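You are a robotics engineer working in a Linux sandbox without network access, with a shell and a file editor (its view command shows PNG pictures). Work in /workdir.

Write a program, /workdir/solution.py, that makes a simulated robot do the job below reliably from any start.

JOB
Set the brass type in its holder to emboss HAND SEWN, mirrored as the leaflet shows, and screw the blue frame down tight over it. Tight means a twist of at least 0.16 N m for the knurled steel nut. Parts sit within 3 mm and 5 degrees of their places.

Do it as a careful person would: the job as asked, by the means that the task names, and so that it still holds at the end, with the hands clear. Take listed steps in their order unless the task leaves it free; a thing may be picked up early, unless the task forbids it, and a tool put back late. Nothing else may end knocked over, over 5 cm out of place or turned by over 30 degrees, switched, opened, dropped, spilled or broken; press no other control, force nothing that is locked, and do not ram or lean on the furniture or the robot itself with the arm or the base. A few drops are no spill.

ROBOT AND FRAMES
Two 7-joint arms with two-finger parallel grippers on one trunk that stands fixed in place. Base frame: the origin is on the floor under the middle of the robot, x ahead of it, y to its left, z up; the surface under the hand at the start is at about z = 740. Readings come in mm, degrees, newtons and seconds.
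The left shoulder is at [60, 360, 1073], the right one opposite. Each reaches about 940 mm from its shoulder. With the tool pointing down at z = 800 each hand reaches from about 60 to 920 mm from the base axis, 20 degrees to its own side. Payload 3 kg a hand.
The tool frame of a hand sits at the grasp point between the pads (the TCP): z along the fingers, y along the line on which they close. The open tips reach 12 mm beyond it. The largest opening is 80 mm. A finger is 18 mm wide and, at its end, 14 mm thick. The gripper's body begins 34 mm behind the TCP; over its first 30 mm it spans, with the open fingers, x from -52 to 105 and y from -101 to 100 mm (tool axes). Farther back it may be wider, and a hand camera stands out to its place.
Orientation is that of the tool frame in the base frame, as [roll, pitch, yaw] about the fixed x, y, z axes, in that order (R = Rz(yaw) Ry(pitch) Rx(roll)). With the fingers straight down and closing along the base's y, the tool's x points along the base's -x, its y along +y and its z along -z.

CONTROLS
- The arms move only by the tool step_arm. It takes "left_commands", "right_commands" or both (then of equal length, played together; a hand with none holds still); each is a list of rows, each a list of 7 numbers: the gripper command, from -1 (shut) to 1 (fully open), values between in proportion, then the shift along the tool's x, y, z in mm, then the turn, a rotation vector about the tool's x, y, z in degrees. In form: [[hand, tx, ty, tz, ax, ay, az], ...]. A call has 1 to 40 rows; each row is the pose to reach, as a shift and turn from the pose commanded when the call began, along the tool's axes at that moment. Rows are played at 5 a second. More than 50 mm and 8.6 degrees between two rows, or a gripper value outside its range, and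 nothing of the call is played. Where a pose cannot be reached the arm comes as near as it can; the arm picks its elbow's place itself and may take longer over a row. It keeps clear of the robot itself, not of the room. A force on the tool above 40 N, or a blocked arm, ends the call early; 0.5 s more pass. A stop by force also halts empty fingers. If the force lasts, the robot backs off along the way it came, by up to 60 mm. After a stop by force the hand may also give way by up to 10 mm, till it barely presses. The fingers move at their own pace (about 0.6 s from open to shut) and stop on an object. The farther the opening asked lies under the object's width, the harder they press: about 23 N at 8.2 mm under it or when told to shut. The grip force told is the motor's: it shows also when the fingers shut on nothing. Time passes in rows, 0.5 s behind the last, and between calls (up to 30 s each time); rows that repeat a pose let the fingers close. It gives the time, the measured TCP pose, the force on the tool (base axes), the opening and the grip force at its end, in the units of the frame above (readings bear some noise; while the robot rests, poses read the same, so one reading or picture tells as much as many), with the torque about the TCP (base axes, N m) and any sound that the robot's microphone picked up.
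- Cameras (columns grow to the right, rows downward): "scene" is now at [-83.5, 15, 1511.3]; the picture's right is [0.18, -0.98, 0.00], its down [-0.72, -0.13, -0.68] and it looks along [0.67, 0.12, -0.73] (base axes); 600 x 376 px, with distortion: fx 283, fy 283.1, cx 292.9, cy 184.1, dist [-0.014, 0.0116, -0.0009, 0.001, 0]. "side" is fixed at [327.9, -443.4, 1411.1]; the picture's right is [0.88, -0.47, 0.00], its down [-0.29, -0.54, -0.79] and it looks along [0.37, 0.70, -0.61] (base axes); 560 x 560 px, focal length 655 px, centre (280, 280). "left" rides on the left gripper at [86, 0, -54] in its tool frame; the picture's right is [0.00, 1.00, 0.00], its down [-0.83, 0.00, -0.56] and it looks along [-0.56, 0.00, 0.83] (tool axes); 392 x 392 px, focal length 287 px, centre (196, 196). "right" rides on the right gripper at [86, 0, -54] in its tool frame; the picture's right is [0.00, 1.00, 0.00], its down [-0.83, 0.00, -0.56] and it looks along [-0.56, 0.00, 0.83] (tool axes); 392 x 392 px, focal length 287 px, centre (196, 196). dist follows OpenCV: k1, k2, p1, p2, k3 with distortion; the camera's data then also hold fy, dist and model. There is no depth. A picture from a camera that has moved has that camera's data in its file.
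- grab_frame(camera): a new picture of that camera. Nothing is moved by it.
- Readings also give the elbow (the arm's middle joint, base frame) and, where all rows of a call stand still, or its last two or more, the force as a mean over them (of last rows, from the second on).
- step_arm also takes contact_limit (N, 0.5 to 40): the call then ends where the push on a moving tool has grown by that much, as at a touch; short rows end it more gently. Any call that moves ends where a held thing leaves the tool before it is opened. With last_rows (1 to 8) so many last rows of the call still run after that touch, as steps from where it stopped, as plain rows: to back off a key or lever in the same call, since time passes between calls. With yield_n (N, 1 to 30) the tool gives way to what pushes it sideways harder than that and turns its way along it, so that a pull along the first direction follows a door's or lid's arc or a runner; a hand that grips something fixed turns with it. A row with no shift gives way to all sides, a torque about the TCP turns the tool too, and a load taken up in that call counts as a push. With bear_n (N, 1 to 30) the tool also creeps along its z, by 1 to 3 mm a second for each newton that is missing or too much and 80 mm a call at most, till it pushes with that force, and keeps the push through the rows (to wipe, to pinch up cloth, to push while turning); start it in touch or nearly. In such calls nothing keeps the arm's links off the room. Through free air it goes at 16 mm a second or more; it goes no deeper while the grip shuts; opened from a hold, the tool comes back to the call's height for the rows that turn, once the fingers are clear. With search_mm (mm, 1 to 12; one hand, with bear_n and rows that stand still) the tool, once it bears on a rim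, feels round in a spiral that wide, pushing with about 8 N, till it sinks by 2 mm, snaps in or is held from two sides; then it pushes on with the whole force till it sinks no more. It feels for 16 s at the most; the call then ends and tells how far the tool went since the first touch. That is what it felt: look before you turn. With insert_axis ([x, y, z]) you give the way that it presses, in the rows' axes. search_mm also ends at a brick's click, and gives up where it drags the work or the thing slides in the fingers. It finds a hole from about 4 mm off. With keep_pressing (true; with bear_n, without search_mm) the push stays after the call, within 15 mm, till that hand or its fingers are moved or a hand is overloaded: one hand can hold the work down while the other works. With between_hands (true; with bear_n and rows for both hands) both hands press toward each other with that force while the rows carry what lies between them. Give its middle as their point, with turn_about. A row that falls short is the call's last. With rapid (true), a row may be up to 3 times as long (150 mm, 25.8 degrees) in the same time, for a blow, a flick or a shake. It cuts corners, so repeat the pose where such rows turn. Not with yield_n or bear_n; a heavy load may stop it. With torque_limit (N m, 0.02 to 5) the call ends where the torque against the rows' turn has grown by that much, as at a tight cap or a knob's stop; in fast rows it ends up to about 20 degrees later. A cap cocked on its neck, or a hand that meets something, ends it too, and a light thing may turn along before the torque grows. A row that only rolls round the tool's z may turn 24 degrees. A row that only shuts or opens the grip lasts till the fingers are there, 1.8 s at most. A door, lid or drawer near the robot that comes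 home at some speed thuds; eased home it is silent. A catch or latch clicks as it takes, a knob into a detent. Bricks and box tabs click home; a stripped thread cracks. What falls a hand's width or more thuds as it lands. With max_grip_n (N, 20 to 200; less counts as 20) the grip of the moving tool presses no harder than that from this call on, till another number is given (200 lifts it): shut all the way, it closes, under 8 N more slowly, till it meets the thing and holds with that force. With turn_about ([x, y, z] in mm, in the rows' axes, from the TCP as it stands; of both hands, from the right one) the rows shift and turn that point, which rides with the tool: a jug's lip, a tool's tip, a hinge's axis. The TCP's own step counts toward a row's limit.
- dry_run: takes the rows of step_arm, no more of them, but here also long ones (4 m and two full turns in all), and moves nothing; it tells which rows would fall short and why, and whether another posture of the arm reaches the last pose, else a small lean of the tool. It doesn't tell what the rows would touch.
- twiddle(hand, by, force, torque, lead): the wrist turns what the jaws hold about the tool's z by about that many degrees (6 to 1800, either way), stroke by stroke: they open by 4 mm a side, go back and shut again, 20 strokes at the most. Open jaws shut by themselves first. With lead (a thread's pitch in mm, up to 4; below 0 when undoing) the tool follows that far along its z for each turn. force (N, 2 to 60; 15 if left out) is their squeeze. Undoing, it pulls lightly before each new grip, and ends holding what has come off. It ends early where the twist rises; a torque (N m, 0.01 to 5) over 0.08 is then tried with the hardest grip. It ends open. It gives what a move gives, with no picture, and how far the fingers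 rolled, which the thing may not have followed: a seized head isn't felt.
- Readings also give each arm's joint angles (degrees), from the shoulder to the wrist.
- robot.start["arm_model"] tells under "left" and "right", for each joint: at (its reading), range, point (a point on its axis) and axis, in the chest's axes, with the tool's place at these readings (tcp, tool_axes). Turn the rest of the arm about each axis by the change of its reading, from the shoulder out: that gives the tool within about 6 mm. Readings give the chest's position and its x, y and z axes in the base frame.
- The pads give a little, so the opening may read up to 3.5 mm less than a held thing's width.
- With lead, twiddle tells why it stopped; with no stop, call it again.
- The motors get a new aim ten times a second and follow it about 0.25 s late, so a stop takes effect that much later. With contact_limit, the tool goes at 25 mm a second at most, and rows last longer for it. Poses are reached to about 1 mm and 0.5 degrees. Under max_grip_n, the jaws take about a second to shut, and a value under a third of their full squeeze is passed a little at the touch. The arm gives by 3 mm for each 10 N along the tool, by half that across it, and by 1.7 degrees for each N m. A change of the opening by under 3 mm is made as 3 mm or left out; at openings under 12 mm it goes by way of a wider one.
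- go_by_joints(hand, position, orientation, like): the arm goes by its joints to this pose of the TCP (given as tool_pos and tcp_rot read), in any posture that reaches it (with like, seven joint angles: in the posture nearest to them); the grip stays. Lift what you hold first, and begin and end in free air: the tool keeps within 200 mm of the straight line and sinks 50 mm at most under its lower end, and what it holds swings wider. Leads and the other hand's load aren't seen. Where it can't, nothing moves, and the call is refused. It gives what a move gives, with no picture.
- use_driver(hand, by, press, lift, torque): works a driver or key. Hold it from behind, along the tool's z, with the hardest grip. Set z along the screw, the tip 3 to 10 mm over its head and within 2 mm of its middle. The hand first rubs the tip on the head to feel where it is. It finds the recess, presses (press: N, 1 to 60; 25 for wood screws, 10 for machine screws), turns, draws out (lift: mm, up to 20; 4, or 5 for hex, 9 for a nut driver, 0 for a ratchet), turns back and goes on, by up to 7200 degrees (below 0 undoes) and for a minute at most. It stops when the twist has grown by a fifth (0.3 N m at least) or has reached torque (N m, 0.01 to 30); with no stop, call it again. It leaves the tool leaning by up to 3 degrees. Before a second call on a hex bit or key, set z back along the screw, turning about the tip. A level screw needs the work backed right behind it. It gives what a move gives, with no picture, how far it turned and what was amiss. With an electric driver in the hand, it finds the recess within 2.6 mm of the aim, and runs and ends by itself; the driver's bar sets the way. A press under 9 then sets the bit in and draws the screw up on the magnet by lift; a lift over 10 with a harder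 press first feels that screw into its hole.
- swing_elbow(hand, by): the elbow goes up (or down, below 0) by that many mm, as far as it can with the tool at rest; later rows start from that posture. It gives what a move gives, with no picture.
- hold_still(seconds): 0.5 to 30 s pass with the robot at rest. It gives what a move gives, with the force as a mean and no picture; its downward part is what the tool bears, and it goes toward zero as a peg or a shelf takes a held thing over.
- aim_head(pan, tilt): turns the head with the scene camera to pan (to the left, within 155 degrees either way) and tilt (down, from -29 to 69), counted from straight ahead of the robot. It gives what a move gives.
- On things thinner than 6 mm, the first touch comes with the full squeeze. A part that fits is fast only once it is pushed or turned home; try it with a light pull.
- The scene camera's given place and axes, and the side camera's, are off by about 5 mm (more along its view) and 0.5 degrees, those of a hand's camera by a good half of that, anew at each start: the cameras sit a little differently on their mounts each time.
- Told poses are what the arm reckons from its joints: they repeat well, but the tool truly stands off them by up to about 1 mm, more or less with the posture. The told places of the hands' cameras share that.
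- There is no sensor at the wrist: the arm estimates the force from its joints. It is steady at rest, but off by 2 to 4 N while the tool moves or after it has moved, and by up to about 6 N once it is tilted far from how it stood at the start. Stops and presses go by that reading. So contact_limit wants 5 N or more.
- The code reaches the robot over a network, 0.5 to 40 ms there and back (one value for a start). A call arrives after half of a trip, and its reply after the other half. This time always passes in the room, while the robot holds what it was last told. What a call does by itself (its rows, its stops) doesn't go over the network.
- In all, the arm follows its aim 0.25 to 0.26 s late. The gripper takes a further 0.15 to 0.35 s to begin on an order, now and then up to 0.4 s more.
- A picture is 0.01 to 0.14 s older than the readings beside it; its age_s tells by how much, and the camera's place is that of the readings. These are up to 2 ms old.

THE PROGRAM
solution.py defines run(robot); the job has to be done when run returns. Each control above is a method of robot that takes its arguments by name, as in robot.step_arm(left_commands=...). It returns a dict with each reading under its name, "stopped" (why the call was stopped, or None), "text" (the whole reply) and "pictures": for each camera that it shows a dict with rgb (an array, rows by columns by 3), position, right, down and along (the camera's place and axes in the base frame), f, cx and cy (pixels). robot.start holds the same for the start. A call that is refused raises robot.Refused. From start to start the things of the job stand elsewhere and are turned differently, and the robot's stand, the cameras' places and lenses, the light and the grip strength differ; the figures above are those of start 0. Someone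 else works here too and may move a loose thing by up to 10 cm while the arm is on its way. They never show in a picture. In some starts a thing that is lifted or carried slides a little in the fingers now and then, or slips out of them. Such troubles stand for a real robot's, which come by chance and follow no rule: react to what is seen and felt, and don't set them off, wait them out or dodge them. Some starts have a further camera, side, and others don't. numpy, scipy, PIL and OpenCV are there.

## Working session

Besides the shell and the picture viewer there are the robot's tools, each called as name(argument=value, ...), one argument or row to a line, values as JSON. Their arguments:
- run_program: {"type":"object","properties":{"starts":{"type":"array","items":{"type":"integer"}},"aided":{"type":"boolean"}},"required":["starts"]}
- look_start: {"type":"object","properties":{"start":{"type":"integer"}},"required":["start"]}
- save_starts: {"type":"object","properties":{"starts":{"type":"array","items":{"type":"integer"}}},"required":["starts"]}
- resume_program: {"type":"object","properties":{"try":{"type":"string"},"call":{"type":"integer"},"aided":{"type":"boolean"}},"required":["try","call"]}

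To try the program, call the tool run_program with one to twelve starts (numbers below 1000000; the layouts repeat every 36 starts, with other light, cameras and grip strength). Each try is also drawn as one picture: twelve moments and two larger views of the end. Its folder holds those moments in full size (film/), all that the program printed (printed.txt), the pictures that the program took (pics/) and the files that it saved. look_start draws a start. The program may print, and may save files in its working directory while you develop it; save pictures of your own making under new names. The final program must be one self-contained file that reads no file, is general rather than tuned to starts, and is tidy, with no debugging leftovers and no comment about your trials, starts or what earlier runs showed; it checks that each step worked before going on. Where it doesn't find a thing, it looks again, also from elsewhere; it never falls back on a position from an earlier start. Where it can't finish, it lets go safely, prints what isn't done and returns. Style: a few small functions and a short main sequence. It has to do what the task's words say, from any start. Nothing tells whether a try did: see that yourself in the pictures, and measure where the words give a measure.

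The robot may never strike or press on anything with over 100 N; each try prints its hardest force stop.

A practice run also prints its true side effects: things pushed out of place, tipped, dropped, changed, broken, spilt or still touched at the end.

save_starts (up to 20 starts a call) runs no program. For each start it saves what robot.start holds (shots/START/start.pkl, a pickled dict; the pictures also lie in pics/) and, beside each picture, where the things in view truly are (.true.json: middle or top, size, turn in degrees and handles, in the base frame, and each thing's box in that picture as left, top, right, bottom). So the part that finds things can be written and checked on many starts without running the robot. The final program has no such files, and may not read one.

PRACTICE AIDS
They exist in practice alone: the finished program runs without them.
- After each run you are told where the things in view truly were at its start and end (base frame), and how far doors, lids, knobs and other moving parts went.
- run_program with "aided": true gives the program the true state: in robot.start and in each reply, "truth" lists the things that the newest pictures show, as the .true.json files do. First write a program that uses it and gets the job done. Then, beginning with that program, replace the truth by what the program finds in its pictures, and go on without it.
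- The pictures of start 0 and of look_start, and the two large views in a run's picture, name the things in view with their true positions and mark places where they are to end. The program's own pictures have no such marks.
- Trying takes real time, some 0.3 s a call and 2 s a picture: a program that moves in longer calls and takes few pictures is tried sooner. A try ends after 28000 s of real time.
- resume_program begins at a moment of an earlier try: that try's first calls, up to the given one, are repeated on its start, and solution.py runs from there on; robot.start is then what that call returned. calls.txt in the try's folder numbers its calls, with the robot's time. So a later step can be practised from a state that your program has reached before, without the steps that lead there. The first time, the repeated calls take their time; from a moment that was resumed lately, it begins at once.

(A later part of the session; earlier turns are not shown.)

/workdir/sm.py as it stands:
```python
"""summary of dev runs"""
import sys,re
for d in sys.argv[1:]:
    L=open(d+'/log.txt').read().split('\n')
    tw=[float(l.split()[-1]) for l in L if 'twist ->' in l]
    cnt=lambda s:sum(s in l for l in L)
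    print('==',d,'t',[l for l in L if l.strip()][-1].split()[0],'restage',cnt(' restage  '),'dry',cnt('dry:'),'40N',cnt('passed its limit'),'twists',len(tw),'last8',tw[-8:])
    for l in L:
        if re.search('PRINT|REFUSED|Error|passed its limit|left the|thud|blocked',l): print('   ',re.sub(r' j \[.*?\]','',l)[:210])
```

run_program(
  starts=[264,265,266,267,268,269,270,271,272,273,274,275],
  aided=true,
)

```text
start 264: the program ran to its end; ended at 1099 s after 629 calls; force stops 0; side effects: none; picture: runs/034_start264/film.png
truly, at the start (base frame, mm): type holder middle [631.0, 133.0, 758.0], turned -90.0 degrees; diamond type block middle [774.0, 209.0, 756.0], turned 93.0 degrees; letter n type block middle [756.0, 339.0, 756.0], turned -82.0 degrees; letter w type block middle [534.0, 538.0, 756.0], turned 158.0 degrees; letter e type block middle [470.0, -123.0, 756.0], turned 5.0 degrees; letter s type block middle [350.0, 225.0, 756.0], turned -143.0 degrees; blank space block middle [463.0, 279.0, 753.0], turned 162.0 degrees; letter d type block middle [564.0, -170.0, 764.0], turned 162.0 degrees; letter n type block middle [660.0, 455.0, 764.0], turned 94.0 degrees; letter a type block middle [782.0, -72.0, 756.0], turned 116.0 degrees; letter h type block middle [636.0, 523.0, 756.0], turned 4.0 degrees; diamond type block middle [448.0, 8.0, 756.0], turned -33.0 degrees; blue clamp frame middle [515.0, 137.0, 756.0], turned -90.0 degrees; knurled steel nut middle [719.0, -98.0, 745.0], turned 74.0 degrees; knurled steel nut middle [594.0, -246.0, 745.0], turned 81.0 degrees; letter m type block middle [545.0, -105.0, 764.0], turned -90.0 degrees
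truly, at the end (base frame, mm): type holder middle [632.0, 131.0, 758.0], turned -90.0 degrees; diamond type block middle [585.0, 47.0, 768.0], turned 90.0 degrees; letter n type block middle [584.0, 99.0, 768.0], turned 90.0 degrees; letter w type block middle [585.0, 181.0, 768.0], turned -90.0 degrees; letter e type block middle [584.0, 160.0, 768.0], turned -90.0 degrees; letter s type block middle [584.0, 145.0, 768.0], turned -90.0 degrees; blank space block middle [584.0, 131.0, 765.0], turned 90.0 degrees; letter d type block middle [585.0, 116.0, 768.0], turned -90.0 degrees; letter n type block middle [585.0, 201.0, 768.0], turned 90.0 degrees; letter a type block middle [584.0, 81.0, 768.0], turned -90.0 degrees; letter h type block middle [584.0, 63.0, 768.0], turned -90.0 degrees; diamond type block middle [585.0, 217.0, 768.0], turned -90.0 degrees; blue clamp frame middle [585.0, 132.0, 765.0], turned -90.0 degrees; knurled steel nut middle [584.0, 260.0, 773.0], turned 18.0 degrees; knurled steel nut middle [585.0, 3.0, 773.0], turned 42.0 degrees; bare handle rod middle [565.0, -570.0, 860.0], turned -90.0 degrees
t 1098.8 calls 629 pics 117 cpu 136

start 265: the program ran to its end; ended at 1059 s after 617 calls; force stops 0; side effects: none; picture: runs/034_start265/film.png
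truly, at the start (base frame, mm): type holder middle [721.0, 199.0, 758.0], turned -97.0 degrees; diamond type block middle [654.0, 622.0, 756.0], turned -164.0 degrees; letter n type block middle [748.0, 400.0, 764.0], turned -93.0 degrees; letter w type block middle [801.0, 591.0, 756.0], turned 60.0 degrees; letter e type block middle [442.0, 103.0, 756.0], turned 71.0 degrees; letter s type block middle [469.0, 371.0, 756.0], turned 0.0 degrees; blank space block middle [507.0, 349.0, 753.0], turned 26.0 degrees; letter d type block middle [826.0, -84.0, 756.0], turned -134.0 degrees; letter n type block middle [836.0, 413.0, 756.0], turned -17.0 degrees; letter a type block middle [741.0, -118.0, 764.0], turned 114.0 degrees; letter h type block middle [658.0, 407.0, 764.0], turned 127.0 degrees; diamond type block middle [550.0, -164.0, 756.0], turned 144.0 degrees; blue clamp frame middle [569.0, 201.0, 756.0], turned -91.0 degrees; knurled steel nut middle [818.0, -29.0, 745.0], turned 16.0 degrees; knurled steel nut middle [736.0, 6.0, 753.0], turned 16.0 degrees; letter m type block middle [595.0, -55.0, 764.0], turned -90.0 degrees
truly, at the end (base frame, mm): type holder middle [718.0, 199.0, 758.0], turned -98.0 degrees; diamond type block middle [660.0, 122.0, 768.0], turned 82.0 degrees; letter n type block middle [681.0, 275.0, 768.0], turned -98.0 degrees; letter w type block middle [678.0, 254.0, 768.0], turned -98.0 degrees; letter e type block middle [675.0, 234.0, 768.0], turned -98.0 degrees; letter s type block middle [673.0, 219.0, 768.0], turned -98.0 degrees; blank space block middle [671.0, 205.0, 765.0], turned -98.0 degrees; letter d type block middle [669.0, 190.0, 768.0], turned -98.0 degrees; letter n type block middle [667.0, 173.0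, 768.0], turned 82.0 degrees; letter a type block middle [664.0, 156.0, 768.0], turned -98.0 degrees; letter h type block middle [662.0, 138.0, 768.0], turned 82.0 degrees; diamond type block middle [683.0, 290.0, 768.0], turned 82.0 degrees; blue clamp frame middle [671.0, 205.0, 765.0], turned -98.0 degrees; knurled steel nut middle [654.0, 78.0, 773.0], turned -48.0 degrees; knurled steel nut middle [688.0, 333.0, 773.0], turned 119.0 degrees; bare handle rod middle [615.0, -520.0, 860.0], turned -90.0 degrees
t 1058.7 calls 617 pics 119 cpu 129

start 266: the program ran to its end; ended at 1152 s after 706 calls; force stops 0; side effects: none; picture: runs/034_start266/film.png
truly, at the start (base frame, mm): type holder middle [757.0, 304.0, 758.0], turned -95.0 degrees; diamond type block middle [803.0, 665.0, 756.0], turned 104.0 degrees; letter n type block middle [721.0, 701.0, 756.0], turned -150.0 degrees; letter w type block middle [505.0, 398.0, 756.0], turned -41.0 degrees; letter e type block middle [465.0, 279.0, 756.0], turned -84.0 degrees; letter s type block middle [497.0, 447.0, 756.0], turned -31.0 degrees; blank space block middle [750.0, 519.0, 761.0], turned -24.0 degrees; letter d type block middle [456.0, 104.0, 756.0], turned -172.0 degrees; letter n type block middle [526.0, 346.0, 756.0], turned -141.0 degrees; letter a type block middle [616.0, -86.0, 756.0], turned -168.0 degrees; letter h type block middle [867.0, 653.0, 756.0], turned -142.0 degrees; diamond type block middle [564.0, 34.0, 756.0], turned -126.0 degrees; blue clamp frame middle [624.0, 310.0, 756.0], turned -88.0 degrees; knurled steel nut middle [506.0, 240.0, 745.0], turned 157.0 degrees; knurled steel nut middle [831.0, -81.0, 745.0], turned 115.0 degrees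; letter m type block middle [645.0, 45.0, 764.0], turned -90.0 degrees
truly, at the end (base frame, mm): type holder middle [755.0, 302.0, 758.0], turned -95.0 degrees; diamond type block middle [699.0, 222.0, 768.0], turned -96.0 degrees; letter n type block middle [704.0, 274.0, 768.0], turned 85.0 degrees; letter w type block middle [712.0, 355.0, 768.0], turned -95.0 degrees; letter e type block middle [710.0, 335.0, 768.0], turned -95.0 degrees; letter s type block middle [708.0, 320.0, 768.0], turned -95.0 degrees; blank space block middle [707.0, 306.0, 765.0], turned -95.0 degrees; letter d type block middle [706.0, 291.0, 768.0], turned -95.0 degrees; letter n type block middle [714.0, 376.0, 768.0], turned 85.0 degrees; letter a type block middle [703.0, 256.0, 768.0], turned -95.0 degrees; letter h type block middle [701.0, 238.0, 768.0], turned -95.0 degrees; diamond type block middle [715.0, 391.0, 768.0], turned -95.0 degrees; blue clamp frame middle [707.0, 307.0, 765.0], turned -95.0 degrees; knurled steel nut middle [719.0, 434.0, 773.0], turned -109.0 degrees; knurled steel nut middle [696.0, 178.0, 773.0], turned 26.0 degrees; bare handle rod middle [665.0, -420.0, 860.0], turned -90.0 degrees
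Setting right: the A slipped out of the fingers
Setting right: the A slipped out of the fingers
t 1152.2 calls 706 pics 114 cpu 127

start 267: the program ran to its end; ended at 916 s after 543 calls; force stops 0; side effects: none; picture: runs/034_start267/film.png
truly, at the start (base frame, mm): type holder middle [714.0, 139.0, 758.0], turned -85.0 degrees; diamond type block middle [536.0, 357.0, 756.0], turned -83.0 degrees; letter n type block middle [510.0, 316.0, 756.0], turned -36.0 degrees; letter w type block middle [397.0, 224.0, 756.0], turned -168.0 degrees; letter e type block middle [801.0, -62.0, 756.0], turned -157.0 degrees; letter s type block middle [782.0, 422.0, 756.0], turned -50.0 degrees; blank space block middle [466.0, 159.0, 753.0], turned -8.0 degrees; letter d type block middle [793.0, -139.0, 756.0], turned 41.0 degrees; letter n type block middle [660.0, 506.0, 756.0], turned 100.0 degrees; letter a type block middle [478.0, 10.0, 756.0], turned -67.0 degrees; letter h type block middle [505.0, 446.0, 756.0], turned -179.0 degrees; diamond type block middle [454.0, -133.0, 756.0], turned -129.0 degrees; blue clamp frame middle [565.0, 150.0, 756.0], turned -90.0 degrees; knurled steel nut middle [490.0, 88.0, 745.0], turned -98.0 degrees; knurled steel nut middle [498.0, -87.0, 745.0], turned 160.0 degrees; letter m type block middle [595.0, -105.0, 764.0], turned -90.0 degrees
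truly, at the end (base frame, mm): type holder middle [713.0, 139.0, 758.0], turned -85.0 degrees; diamond type block middle [658.0, 220.0, 768.0], turned -85.0 degrees; letter n type block middle [660.0, 205.0, 768.0], turned -85.0 degrees; letter w type block middle [662.0, 184.0, 768.0], turned -85.0 degrees; letter e type block middle [663.0, 164.0, 768.0], turned -85.0 degrees; letter s type block middle [665.0, 149.0, 768.0], turned -85.0 degrees; blank space block middle [666.0, 135.0, 765.0], turned -85.0 degrees; letter d type block middle [667.0, 120.0, 768.0], turned -85.0 degrees; letter n type block middle [668.0, 103.0, 768.0], turned 95.0 degrees; letter a type block middle [670.0, 85.0, 768.0], turned -85.0 degrees; letter h type block middle [671.0, 67.0, 768.0], turned 95.0 degrees; diamond type block middle [673.0, 51.0, 768.0], turned -85.0 degrees; blue clamp frame middle [666.0, 135.0, 765.0], turned -85.0 degrees; knurled steel nut middle [655.0, 263.0, 773.0], turned -9.0 degrees; knurled steel nut middle [677.0, 7.0, 773.0], turned -104.0 degrees; bare handle rod middle [615.0, -570.0, 860.0], turned -90.0 degrees
t 915.9 calls 543 pics 101 cpu 117

start 268: the program ran to its end; ended at 1043 s after 621 calls; force stops 0; side effects: none; picture: runs/034_start268/film.png
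truly, at the start (base frame, mm): type holder middle [730.0, 202.0, 758.0], turned -92.0 degrees; diamond type block middle [598.0, 576.0, 756.0], turned -133.0 degrees; letter n type block middle [670.0, 491.0, 764.0], turned 109.0 degrees; letter w type block middle [472.0, 546.0, 756.0], turned 50.0 degrees; letter e type block middle [495.0, 48.0, 756.0], turned -167.0 degrees; letter s type block middle [648.0, 565.0, 756.0], turned 99.0 degrees; blank space block middle [430.0, 339.0, 753.0], turned -124.0 degrees; letter d type block middle [694.0, -126.0, 764.0], turned -30.0 degrees; letter n type block middle [771.0, 402.0, 756.0], turned 7.0 degrees; letter a type block middle [476.0, 244.0, 756.0], turned -31.0 degrees; letter h type block middle [478.0, 484.0, 756.0], turned 168.0 degrees; diamond type block middle [883.0, -19.0, 756.0], turned 143.0 degrees; blue clamp frame middle [600.0, 162.0, 756.0], turned -91.0 degrees; knurled steel nut middle [493.0, 0.0, 745.0], turned -30.0 degrees; knurled steel nut middle [505.0, 295.0, 745.0], turned 86.0 degrees; letter m type block middle [563.0, -82.0, 764.0], turned -90.0 degrees
truly, at the end (base frame, mm): type holder middle [727.0, 203.0, 758.0], turned -92.0 degrees; diamond type block middle [683.0, 290.0, 768.0], turned 88.0 degrees; letter n type block middle [683.0, 274.0, 768.0], turned 88.0 degrees; letter w type block middle [682.0, 254.0, 768.0], turned -92.0 degrees; letter e type block middle [681.0, 233.0, 768.0], turned -92.0 degrees; letter s type block middle [680.0, 218.0, 768.0], turned -92.0 degrees; blank space block middle [680.0, 204.0, 765.0], turned -92.0 degrees; letter d type block middle [679.0, 189.0, 768.0], turned -92.0 degrees; letter n type block middle [679.0, 172.0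, 768.0], turned -92.0 degrees; letter a type block middle [678.0, 154.0, 768.0], turned -93.0 degrees; letter h type block middle [677.0, 136.0, 768.0], turned 88.0 degrees; diamond type block middle [677.0, 120.0, 768.0], turned 88.0 degrees; blue clamp frame middle [680.0, 204.0, 765.0], turned -92.0 degrees; knurled steel nut middle [675.0, 76.0, 773.0], turned 57.0 degrees; knurled steel nut middle [685.0, 333.0, 773.0], turned 178.0 degrees; bare handle rod middle [615.0, -520.0, 860.0], turned -90.0 degrees
t 1043.2 calls 621 pics 113 cpu 128

start 269: the program ran to its end; ended at 1321 s after 796 calls; force stops 0; side effects: none; picture: runs/034_start269/film.png
truly, at the start (base frame, mm): type holder middle [774.0, 152.0, 758.0], turned -91.0 degrees; diamond type block middle [475.0, 505.0, 756.0], turned -140.0 degrees; letter n type block middle [824.0, 335.0, 756.0], turned 175.0 degrees; letter w type block middle [913.0, 429.0, 756.0], turned 106.0 degrees; letter e type block middle [889.0, -110.0, 756.0], turned 47.0 degrees; letter s type block middle [523.0, 491.0, 756.0], turned 125.0 degrees; blank space block middle [425.0, 303.0, 753.0], turned -63.0 degrees; letter d type block middle [601.0, -223.0, 756.0], turned -7.0 degrees; letter n type block middle [698.0, 392.0, 764.0], turned 83.0 degrees; letter a type block middle [505.0, -66.0, 756.0], turned -32.0 degrees; letter h type block middle [515.0, 361.0, 756.0], turned 13.0 degrees; diamond type block middle [837.0, -64.0, 756.0], turned 16.0 degrees; blue clamp frame middle [592.0, 161.0, 756.0], turned -86.0 degrees; knurled steel nut middle [508.0, 220.0, 745.0], turned 110.0 degrees; knurled steel nut middle [770.0, -182.0, 750.0], turned -45.0 degrees; letter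 m type block middle [619.0, -95.0, 764.0], turned -93.0 degrees
truly, at the end (base frame, mm): type holder middle [773.0, 151.0, 758.0], turned -91.0 degrees; diamond type block middle [727.0, 238.0, 768.0], turned 89.0 degrees; letter n type block middle [727.0, 222.0, 768.0], turned 89.0 degrees; letter w type block middle [726.0, 202.0, 768.0], turned -91.0 degrees; letter e type block middle [726.0, 181.0, 768.0], turned -91.0 degrees; letter s type block middle [591.0, 177.0, 760.0], turned -86.0 degrees; blank space block middle [592.0, 163.0, 757.0], turned -86.0 degrees; letter d type block middle [725.0, 137.0, 768.0], turned -91.0 degrees; letter n type block middle [725.0, 120.0, 768.0], turned 89.0 degrees; letter a type block middle [724.0, 102.0, 768.0], turned -91.0 degrees; letter h type block middle [724.0, 84.0, 768.0], turned -91.0 degrees; diamond type block middle [724.0, 67.0, 768.0], turned 89.0 degrees; blue clamp frame middle [725.0, 153.0, 765.0], turned -91.0 degrees; knurled steel nut middle [728.0, 281.0, 773.0], turned -172.0 degrees; knurled steel nut middle [723.0, 24.0, 773.0], turned 170.0 degrees; bare handle rod middle [665.0, -570.0, 860.0], turned -90.0 degrees
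Setting right: the frame does not go down into its place
Setting right: the frame slipped out of the fingers
Setting right: the nut slipped out of the fingers
t 1320.7 calls 796 pics 122 cpu 134

start 270: the program ran to its end; ended at 1017 s after 596 calls; force stops 0; side effects: none; picture: runs/034_start270/film.png
truly, at the start (base frame, mm): type holder middle [744.0, 136.0, 758.0], turned -92.0 degrees; diamond type block middle [625.0, 493.0, 764.0], turned 114.0 degrees; letter n type block middle [532.0, 180.0, 756.0], turned 48.0 degrees; letter w type block middle [557.0, 137.0, 756.0], turned -87.0 degrees; letter e type block middle [501.0, 136.0, 756.0], turned -111.0 degrees; letter s type block middle [644.0, 410.0, 764.0], turned -89.0 degrees; blank space block middle [467.0, 261.0, 753.0], turned 25.0 degrees; letter d type block middle [884.0, -82.0, 756.0], turned -5.0 degrees; letter n type block middle [556.0, 243.0, 756.0], turned -119.0 degrees; letter a type block middle [881.0, -171.0, 756.0], turned 87.0 degrees; letter h type block middle [798.0, 381.0, 756.0], turned -13.0 degrees; diamond type block middle [547.0, 12.0, 756.0], turned 14.0 degrees; blue clamp frame middle [615.0, 150.0, 756.0], turned -90.0 degrees; knurled steel nut middle [431.0, 57.0, 745.0], turned -28.0 degrees; knurled steel nut middle [504.0, 74.0, 745.0], turned 59.0 degrees; letter b type block middle [578.0, 428.0, 764.0], turned -76.0 degrees
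truly, at the end (base frame, mm): type holder middle [742.0, 134.0, 758.0], turned -91.0 degrees; diamond type block middle [693.0, 51.0, 768.0], turned 88.0 degrees; letter n type block middle [696.0, 205.0, 768.0], turned 89.0 degrees; letter w type block middle [696.0, 185.0, 768.0], turned -91.0 degrees; letter e type block middle [695.0, 164.0, 768.0], turned -91.0 degrees; letter s type block middle [695.0, 149.0, 768.0], turned -91.0 degrees; blank space block middle [694.0, 135.0, 765.0], turned -91.0 degrees; letter d type block middle [694.0, 120.0, 768.0], turned -91.0 degrees; letter n type block middle [694.0, 103.0, 768.0], turned -91.0 degrees; letter a type block middle [693.0, 85.0, 768.0], turned -91.0 degrees; letter h type block middle [693.0, 67.0, 768.0], turned -91.0 degrees; diamond type block middle [697.0, 221.0, 768.0], turned 89.0 degrees; blue clamp frame middle [695.0, 135.0, 765.0], turned -91.0 degrees; knurled steel nut middle [692.0, 7.0, 773.0], turned 57.0 degrees; knurled steel nut middle [698.0, 264.0, 773.0], turned 157.0 degrees; bare handle rod middle [665.0, -570.0, 860.0], turned -90.0 degrees
Setting right: the E slipped out of the fingers
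t 1016.8 calls 596 pics 109 cpu 127

start 271: the program ran to its end; ended at 1055 s after 605 calls; force stops 0; side effects: none; picture: runs/034_start271/film.png
truly, at the start (base frame, mm): type holder middle [734.0, 149.0, 758.0], turned -91.0 degrees; diamond type block middle [504.0, 434.0, 756.0], turned 112.0 degrees; letter n type block middle [699.0, 337.0, 764.0], turned 87.0 degrees; letter w type block middle [622.0, 561.0, 756.0], turned -56.0 degrees; letter e type block middle [517.0, -236.0, 756.0], turned 111.0 degrees; letter s type block middle [837.0, 308.0, 756.0], turned -176.0 degrees; blank space block middle [584.0, 402.0, 753.0], turned 37.0 degrees; letter d type block middle [916.0, -121.0, 756.0], turned -145.0 degrees; letter n type block middle [493.0, 123.0, 756.0], turned -50.0 degrees; letter a type block middle [723.0, -227.0, 756.0], turned -96.0 degrees; letter h type block middle [546.0, 158.0, 756.0], turned -7.0 degrees; diamond type block middle [491.0, -35.0, 756.0], turned 35.0 degrees; blue clamp frame middle [615.0, 150.0, 756.0], turned -90.0 degrees; knurled steel nut middle [554.0, 58.0, 745.0], turned 25.0 degrees; knurled steel nut middle [850.0, -134.0, 745.0], turned -65.0 degrees; letter m type block middle [645.0, -105.0, 764.0], turned -90.0 degrees
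truly, at the end (base frame, mm): type holder middle [730.0, 147.0, 758.0], turned -91.0 degrees; diamond type block middle [681.0, 63.0, 768.0], turned 89.0 degrees; letter n type block middle [683.0, 217.0, 768.0], turned 89.0 degrees; letter w type block middle [683.0, 197.0, 768.0], turned -91.0 degrees; letter e type block middle [683.0, 176.0, 768.0], turned -91.0 degrees; letter s type block middle [682.0, 161.0, 768.0], turned -91.0 degrees; blank space block middle [682.0, 147.0, 765.0], turned -91.0 degrees; letter d type block middle [682.0, 132.0, 768.0], turned -91.0 degrees; letter n type block middle [682.0, 115.0, 768.0], turned -91.0 degrees; letter a type block middle [681.0, 97.0, 768.0], turned -91.0 degrees; letter h type block middle [681.0, 79.0, 768.0], turned -91.0 degrees; diamond type block middle [683.0, 233.0, 768.0], turned 89.0 degrees; blue clamp frame middle [682.0, 148.0, 765.0], turned -91.0 degrees; knurled steel nut middle [684.0, 276.0, 773.0], turned 133.0 degrees; knurled steel nut middle [680.0, 19.0, 773.0], turned -4.0 degrees; bare handle rod middle [665.0, -570.0, 860.0], turned -90.0 degrees
Setting right: the N is no longer where it was
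t 1055.0 calls 605 pics 112 cpu 128

start 272: the program ran to its end; ended at 1150 s after 658 calls; force stops 0; side effects: none; picture: runs/034_start272/film.png
truly, at the start (base frame, mm): type holder middle [742.0, 156.0, 758.0], turned -91.0 degrees; diamond type block middle [574.0, 413.0, 756.0], turned 62.0 degrees; letter n type block middle [512.0, 285.0, 756.0], turned -163.0 degrees; letter w type block middle [745.0, 394.0, 764.0], turned -45.0 degrees; letter e type block middle [505.0, -138.0, 756.0], turned 0.0 degrees; letter s type block middle [824.0, 430.0, 752.0], turned 97.0 degrees; blank space block middle [688.0, 535.0, 753.0], turned 53.0 degrees; letter d type block middle [630.0, -243.0, 756.0], turned 123.0 degrees; letter n type block middle [785.0, 537.0, 756.0], turned -50.0 degrees; letter a type block middle [851.0, -7.0, 756.0], turned -79.0 degrees; letter h type block middle [638.0, 289.0, 756.0], turned -172.0 degrees; diamond type block middle [435.0, 78.0, 756.0], turned -139.0 degrees; blue clamp frame middle [570.0, 179.0, 756.0], turned -90.0 degrees; knurled steel nut middle [696.0, -220.0, 745.0], turned 154.0 degrees; knurled steel nut middle [541.0, -67.0, 745.0], turned 48.0 degrees; letter m type block middle [645.0, -105.0, 764.0], turned -90.0 degrees
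truly, at the end (base frame, mm): type holder middle [742.0, 156.0, 758.0], turned -90.0 degrees; diamond type block middle [694.0, 71.0, 768.0], turned 90.0 degrees; letter n type block middle [695.0, 226.0, 768.0], turned 90.0 degrees; letter w type block middle [695.0, 205.0, 768.0], turned -90.0 degrees; letter e type block middle [695.0, 185.0, 768.0], turned -90.0 degrees; letter s type block middle [695.0, 169.0, 768.0], turned -90.0 degrees; blank space block middle [695.0, 155.0, 765.0], turned -90.0 degrees; letter d type block middle [695.0, 140.0, 768.0], turned -90.0 degrees; letter n type block middle [695.0, 123.0, 768.0], turned -90.0 degrees; letter a type block middle [695.0, 106.0, 768.0], turned -90.0 degrees; letter h type block middle [694.0, 88.0, 768.0], turned 90.0 degrees; diamond type block middle [695.0, 241.0, 768.0], turned -90.0 degrees; blue clamp frame middle [695.0, 157.0, 765.0], turned -90.0 degrees; knurled steel nut middle [694.0, 28.0, 773.0], turned 79.0 degrees; knurled steel nut middle [695.0, 284.0, 773.0], turned 169.0 degrees; bare handle rod middle [665.0, -570.0, 860.0], turned -90.0 degrees
Setting right: the D is no longer where it was
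t 1150.1 calls 658 pics 115 cpu 132

start 273: the program ran to its end; ended at 672 s after 436 calls; force stops 0; side effects: ty sort0 is still touched; picture: runs/034_start273/film.png
truly, at the start (base frame, mm): type holder middle [675.0, 208.0, 758.0], turned -83.0 degrees; diamond type block middle [694.0, 522.0, 764.0], turned 2.0 degrees; letter n type block middle [663.0, 581.0, 756.0], turned -176.0 degrees; letter w type block middle [425.0, 455.0, 756.0], turned 5.0 degrees; letter e type block middle [451.0, 94.0, 756.0], turned -1.0 degrees; letter s type block middle [741.0, 412.0, 756.0], turned 75.0 degrees; blank space block middle [405.0, 361.0, 753.0], turned 113.0 degrees; letter d type block middle [488.0, -146.0, 749.0], turned -50.0 degrees; letter n type block middle [396.0, 247.0, 756.0], turned -76.0 degrees; letter a type block middle [841.0, -46.0, 756.0], turned 137.0 degrees; letter h type block middle [374.0, 452.0, 756.0], turned 49.0 degrees; diamond type block middle [640.0, -75.0, 764.0], turned -178.0 degrees; blue clamp frame middle [523.0, 218.0, 756.0], turned -100.0 degrees; knurled steel nut middle [770.0, -134.0, 745.0], turned -4.0 degrees; knurled steel nut middle [402.0, 17.0, 745.0], turned 12.0 degrees; letter t type block middle [563.0, -47.0, 764.0], turned -92.0 degrees
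truly, at the end (base frame, mm): type holder middle [675.0, 208.0, 758.0], turned -83.0 degrees; diamond type block middle [386.0, 133.0, 831.0], turned -48.0 degrees; letter n type block middle [632.0, 171.0, 768.0], turned 97.0 degrees; letter w type block middle [622.0, 252.0, 768.0], turned -83.0 degrees; letter e type block middle [624.0, 232.0, 768.0], turned -83.0 degrees; letter s type block middle [626.0, 216.0, 768.0], turned -83.0 degrees; blank space block middle [628.0, 202.0, 765.0], turned 97.0 degrees; letter d type block middle [629.0, 187.0, 768.0], turned -83.0 degrees; letter n type block middle [620.0, 272.0, 768.0], turned -83.0 degrees; letter a type block middle [634.0, 153.0, 768.0], turned -83.0 degrees; letter h type block middle [636.0, 135.0, 768.0], turned -83.0 degrees; diamond type block middle [618.0, 288.0, 768.0], turned 97.0 degrees; blue clamp frame middle [523.0, 218.0, 756.0], turned -100.0 degrees; knurled steel nut middle [770.0, -134.0, 745.0], turned -4.0 degrees; knurled steel nut middle [402.0, 17.0, 745.0], turned 12.0 degrees; frame rest middle [523.0, 218.0, 747.0], turned -100.0 degrees
Setting right: the diamond slipped out of the fingers
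Setting right: the left arm did not get where it should: it fell short
Stopped, as there is no room for the unread. Not in place: diamond, frame, nut, nut
t 671.6 calls 436 pics 95 cpu 125

start 274: the program ran to its end; ended at 1053 s after 613 calls; force stops 0; side effects: none; picture: runs/034_start274/film.png
truly, at the start (base frame, mm): type holder middle [638.0, 102.0, 758.0], turned -89.0 degrees; diamond type block middle [395.0, 296.0, 756.0], turned -126.0 degrees; letter n type block middle [616.0, 526.0, 756.0], turned 43.0 degrees; letter w type block middle [641.0, 453.0, 759.0], turned -170.0 degrees; letter e type block middle [716.0, -169.0, 760.0], turned 113.0 degrees; letter s type block middle [395.0, 121.0, 756.0], turned 170.0 degrees; blank space block middle [767.0, 367.0, 753.0], turned 12.0 degrees; letter d type block middle [400.0, 27.0, 756.0], turned 93.0 degrees; letter n type block middle [521.0, 411.0, 764.0], turned -60.0 degrees; letter a type block middle [446.0, 143.0, 756.0], turned -71.0 degrees; letter h type block middle [407.0, 398.0, 756.0], turned -61.0 degrees; diamond type block middle [466.0, -103.0, 756.0], turned 38.0 degrees; blue clamp frame middle [515.0, 100.0, 756.0], turned -90.0 degrees; knurled steel nut middle [759.0, -165.0, 745.0], turned -55.0 degrees; knurled steel nut middle [649.0, -228.0, 753.0], turned -143.0 degrees; letter b type block middle [534.0, 360.0, 764.0], turned -91.0 degrees
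truly, at the end (base frame, mm): type holder middle [636.0, 102.0, 758.0], turned -89.0 degrees; diamond type block middle [591.0, 17.0, 768.0], turned -89.0 degrees; letter n type block middle [589.0, 69.0, 768.0], turned -89.0 degrees; letter w type block middle [588.0, 150.0, 768.0], turned -89.0 degrees; letter e type block middle [588.0, 130.0, 768.0], turned -89.0 degrees; letter s type block middle [589.0, 114.0, 768.0], turned -89.0 degrees; blank space block middle [589.0, 100.0, 765.0], turned -89.0 degrees; letter d type block middle [589.0, 86.0, 768.0], turned -89.0 degrees; letter n type block middle [588.0, 171.0, 768.0], turned -89.0 degrees; letter a type block middle [589.0, 51.0, 768.0], turned -89.0 degrees; letter h type block middle [590.0, 33.0, 768.0], turned -89.0 degrees; diamond type block middle [587.0, 186.0, 768.0], turned 91.0 degrees; blue clamp frame middle [589.0, 102.0, 765.0], turned -89.0 degrees; knurled steel nut middle [586.0, 229.0, 773.0], turned -108.0 degrees; knurled steel nut middle [591.0, -27.0, 773.0], turned 141.0 degrees; bare handle rod middle [565.0, -620.0, 860.0], turned -90.0 degrees
Setting right: the H slipped out of the fingers
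t 1052.6 calls 613 pics 113 cpu 120

start 275: the program ran to its end; ended at 1012 s after 580 calls; force stops 0; side effects: none; picture: runs/034_start275/film.png
truly, at the start (base frame, mm): type holder middle [708.0, 212.0, 758.0], turned -93.0 degrees; diamond type block middle [578.0, 497.0, 764.0], turned 50.0 degrees; letter n type block middle [721.0, 528.0, 764.0], turned 169.0 degrees; letter w type block middle [788.0, 394.0, 756.0], turned 140.0 degrees; letter e type block middle [568.0, 21.0, 764.0], turned 110.0 degrees; letter s type block middle [516.0, 403.0, 756.0], turned 115.0 degrees; blank space block middle [483.0, 441.0, 753.0], turned 86.0 degrees; letter d type block middle [489.0, -81.0, 756.0], turned -148.0 degrees; letter n type block middle [459.0, 164.0, 756.0], turned -94.0 degrees; letter a type block middle [709.0, -64.0, 764.0], turned -151.0 degrees; letter h type block middle [538.0, 566.0, 756.0], turned -141.0 degrees; diamond type block middle [786.0, 27.0, 756.0], turned 79.0 degrees; blue clamp frame middle [566.0, 208.0, 756.0], turned -92.0 degrees; knurled steel nut middle [447.0, -127.0, 745.0], turned -19.0 degrees; knurled steel nut middle [799.0, -170.0, 745.0], turned 16.0 degrees; letter t type block middle [629.0, -51.0, 764.0], turned -90.0 degrees
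truly, at the end (base frame, mm): type holder middle [708.0, 210.0, 758.0], turned -93.0 degrees; diamond type block middle [664.0, 297.0, 768.0], turned -92.0 degrees; letter n type block middle [659.0, 180.0, 768.0], turned 88.0 degrees; letter w type block middle [662.0, 261.0, 768.0], turned -92.0 degrees; letter e type block middle [661.0, 241.0, 768.0], turned -92.0 degrees; letter s type block middle [661.0, 225.0, 768.0], turned -92.0 degrees; blank space block middle [660.0, 211.0, 765.0], turned 88.0 degrees; letter d type block middle [660.0, 196.0, 768.0], turned -92.0 degrees; letter n type block middle [663.0, 282.0, 768.0], turned -92.0 degrees; letter a type block middle [658.0, 162.0, 768.0], turned -92.0 degrees; letter h type block middle [657.0, 144.0, 768.0], turned 88.0 degrees; diamond type block middle [657.0, 127.0, 768.0], turned -93.0 degrees; blue clamp frame middle [660.0, 213.0, 765.0], turned -92.0 degrees; knurled steel nut middle [666.0, 340.0, 773.0], turned 98.0 degrees; knurled steel nut middle [655.0, 84.0, 773.0], turned 43.0 degrees; bare handle rod middle [615.0, -520.0, 860.0], turned -90.0 degrees
t 1012.2 calls 580 pics 108 cpu 125
```

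```bash
cd /workdir; python3 sm.py runs/034_* 2>&1 | cut -c1-260 | head -60
```

```text
== runs/034_start264 t 1098.8 restage 6 dry 0 40N 0 twists 40 last8 [0.32, 0.27, -0.07, 0.15, 0.17, 0.32, 0.22, 0.02]
== runs/034_start265 t 1058.7 restage 4 dry 0 40N 0 twists 40 last8 [0.21, 0.35, 0.3, 0.08, 0.15, 0.15, 0.34, 0.29]
== runs/034_start266 t 1152.2 restage 4 dry 0 40N 0 twists 67 last8 [0.17, 0.24, 0.07, 0.08, 0.16, 0.15, 0.24, -0.07]
     397.5 #240    . l 16  [628.9 -31.1 836.2] F [-0.2  0.5 -0.4] Tz -0.14 w 0.0 19.6 stopped in row 4 (left hand): the held thing left the tool; the commanded pose is now the measured one 
     397.5 #240  PRINT Setting right: the A slipped out of the fingers
     455.6 #276    . l 21  [523.   67.  835.9] F [-0.9  0.8  0.5] Tz -0.05 w 0.0 19.7 stopped in row 10 (left hand): the held thing left the tool; the commanded pose is now the measured one 
     455.6 #276  PRINT Setting right: the A slipped out of the fingers
== runs/034_start267 t 915.9 restage 2 dry 0 40N 0 twists 40 last8 [0.22, 0.0, 0.1, 0.2, 0.32, 0.39, -0.01, 0.11]
== runs/034_start268 t 1043.2 restage 2 dry 2 40N 0 twists 49 last8 [0.27, 0.37, 0.22, -0.05, 0.07, 0.21, 0.32, 0.13]
== runs/034_start269 t 1320.7 restage 7 dry 0 40N 0 twists 67 last8 [0.08, 0.17, 0.18, 0.2, 0.05, 0.09, 0.31, 0.24]
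     671.4 #387    . l 12 {'contact_limit': 9} [726.2 164.8 785. ] F [ 2.9 -2.5 -2.1] Tz 0.09 w 20.7 21.1 stopped in row 8 (left hand): the held thing left the tool; the commanded pose is now the measured one 
     708.5 #412  PRINT Setting right: the frame does not go down into its place
     732.6 #430    . l 8  [619.1 174.1 835.8] F [-0.5  1.4 -2. ] Tz 0.13 w 0.0 12.6 stopped in row 3 (left hand): the held thing left the tool; the commanded pose is now the measured one 
     732.6 #430  PRINT Setting right: the frame slipped out of the fingers
    1042.1 #630     . r 21  [ 747.6 -164.   836.4] F [-1.2  2.   0.4] Tz -0.08 w 0.0 16.4 stopped in row 4 (right hand): the held thing left the tool; the commanded pose is now the measured one 
    1042.1 #630  PRINT Setting right: the nut slipped out of the fingers
== runs/034_start270 t 1016.8 restage 4 dry 0 40N 0 twists 40 last8 [0.12, 0.31, 0.34, 0.18, 0.08, 0.18, 0.22, 0.32]
     301.8 #177    . l 11  [572.  143.9 835.4] F [0.4 0.7 0.6] Tz -0.17 w 0.0 33.1 stopped in row 4 (left hand): the held thing left the tool; the commanded pose is now the measured one 
     301.8 #177  PRINT Setting right: the E slipped out of the fingers
== runs/034_start271 t 1055.0 restage 5 dry 0 40N 0 twists 40 last8 [0.2, 0.16, 0.22, 0.28, 0.26, -0.05, 0.07, 0.13]
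     516.4 #288  PRINT Setting right: the N is no longer where it was
== runs/034_start272 t 1150.1 restage 7 dry 0 40N 0 twists 41 last8 [0.41, 0.05, 0.08, 0.19, 0.35, 0.3, 0.04, 0.12]
     509.3 #283  PRINT Setting right: the D is no longer where it was
== runs/034_start273 t 671.6 restage 5 dry 56 40N 0 twists 0 last8 []
     603.9 #339    . l 17  [687.7 454.3 835.7] F [-0.4  1.1  0. ] Tz 0.11 w 0.0 30.0 stopped in row 4 (left hand): the held thing left the tool; the commanded pose is now the measured one 
     603.9 #339  PRINT Setting right: the diamond slipped out of the fingers
     667.8 #378  PRINT Setting right: the left arm did not get where it should: it fell short
     667.8 #406  PRINT Stopped, as there is no room for the unread. Not in place: diamond, frame, nut, nut
== runs/034_start274 t 1052.6 restage 4 dry 0 40N 0 twists 40 last8 [0.3, 0.01, 0.08, 0.19, 0.29, 0.22, -0.04, 0.1]
     547.0 #318    . l 16  [459.8 291.2 836.5] F [-1.8  1.7 -1.7] Tz 0.08 w 0.0 24.6 stopped in row 5 (left hand): the held thing left the tool; the commanded pose is now the measured one 
     547.0 #318  PRINT Setting right: the H slipped out of the fingers
== runs/034_start275 t 1012.2 restage 3 dry 0 40N 0 twists 40 last8 [0.37, 0.08, 0.18, 0.3, 0.31, 0.33, 0.11, 0.17]
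```

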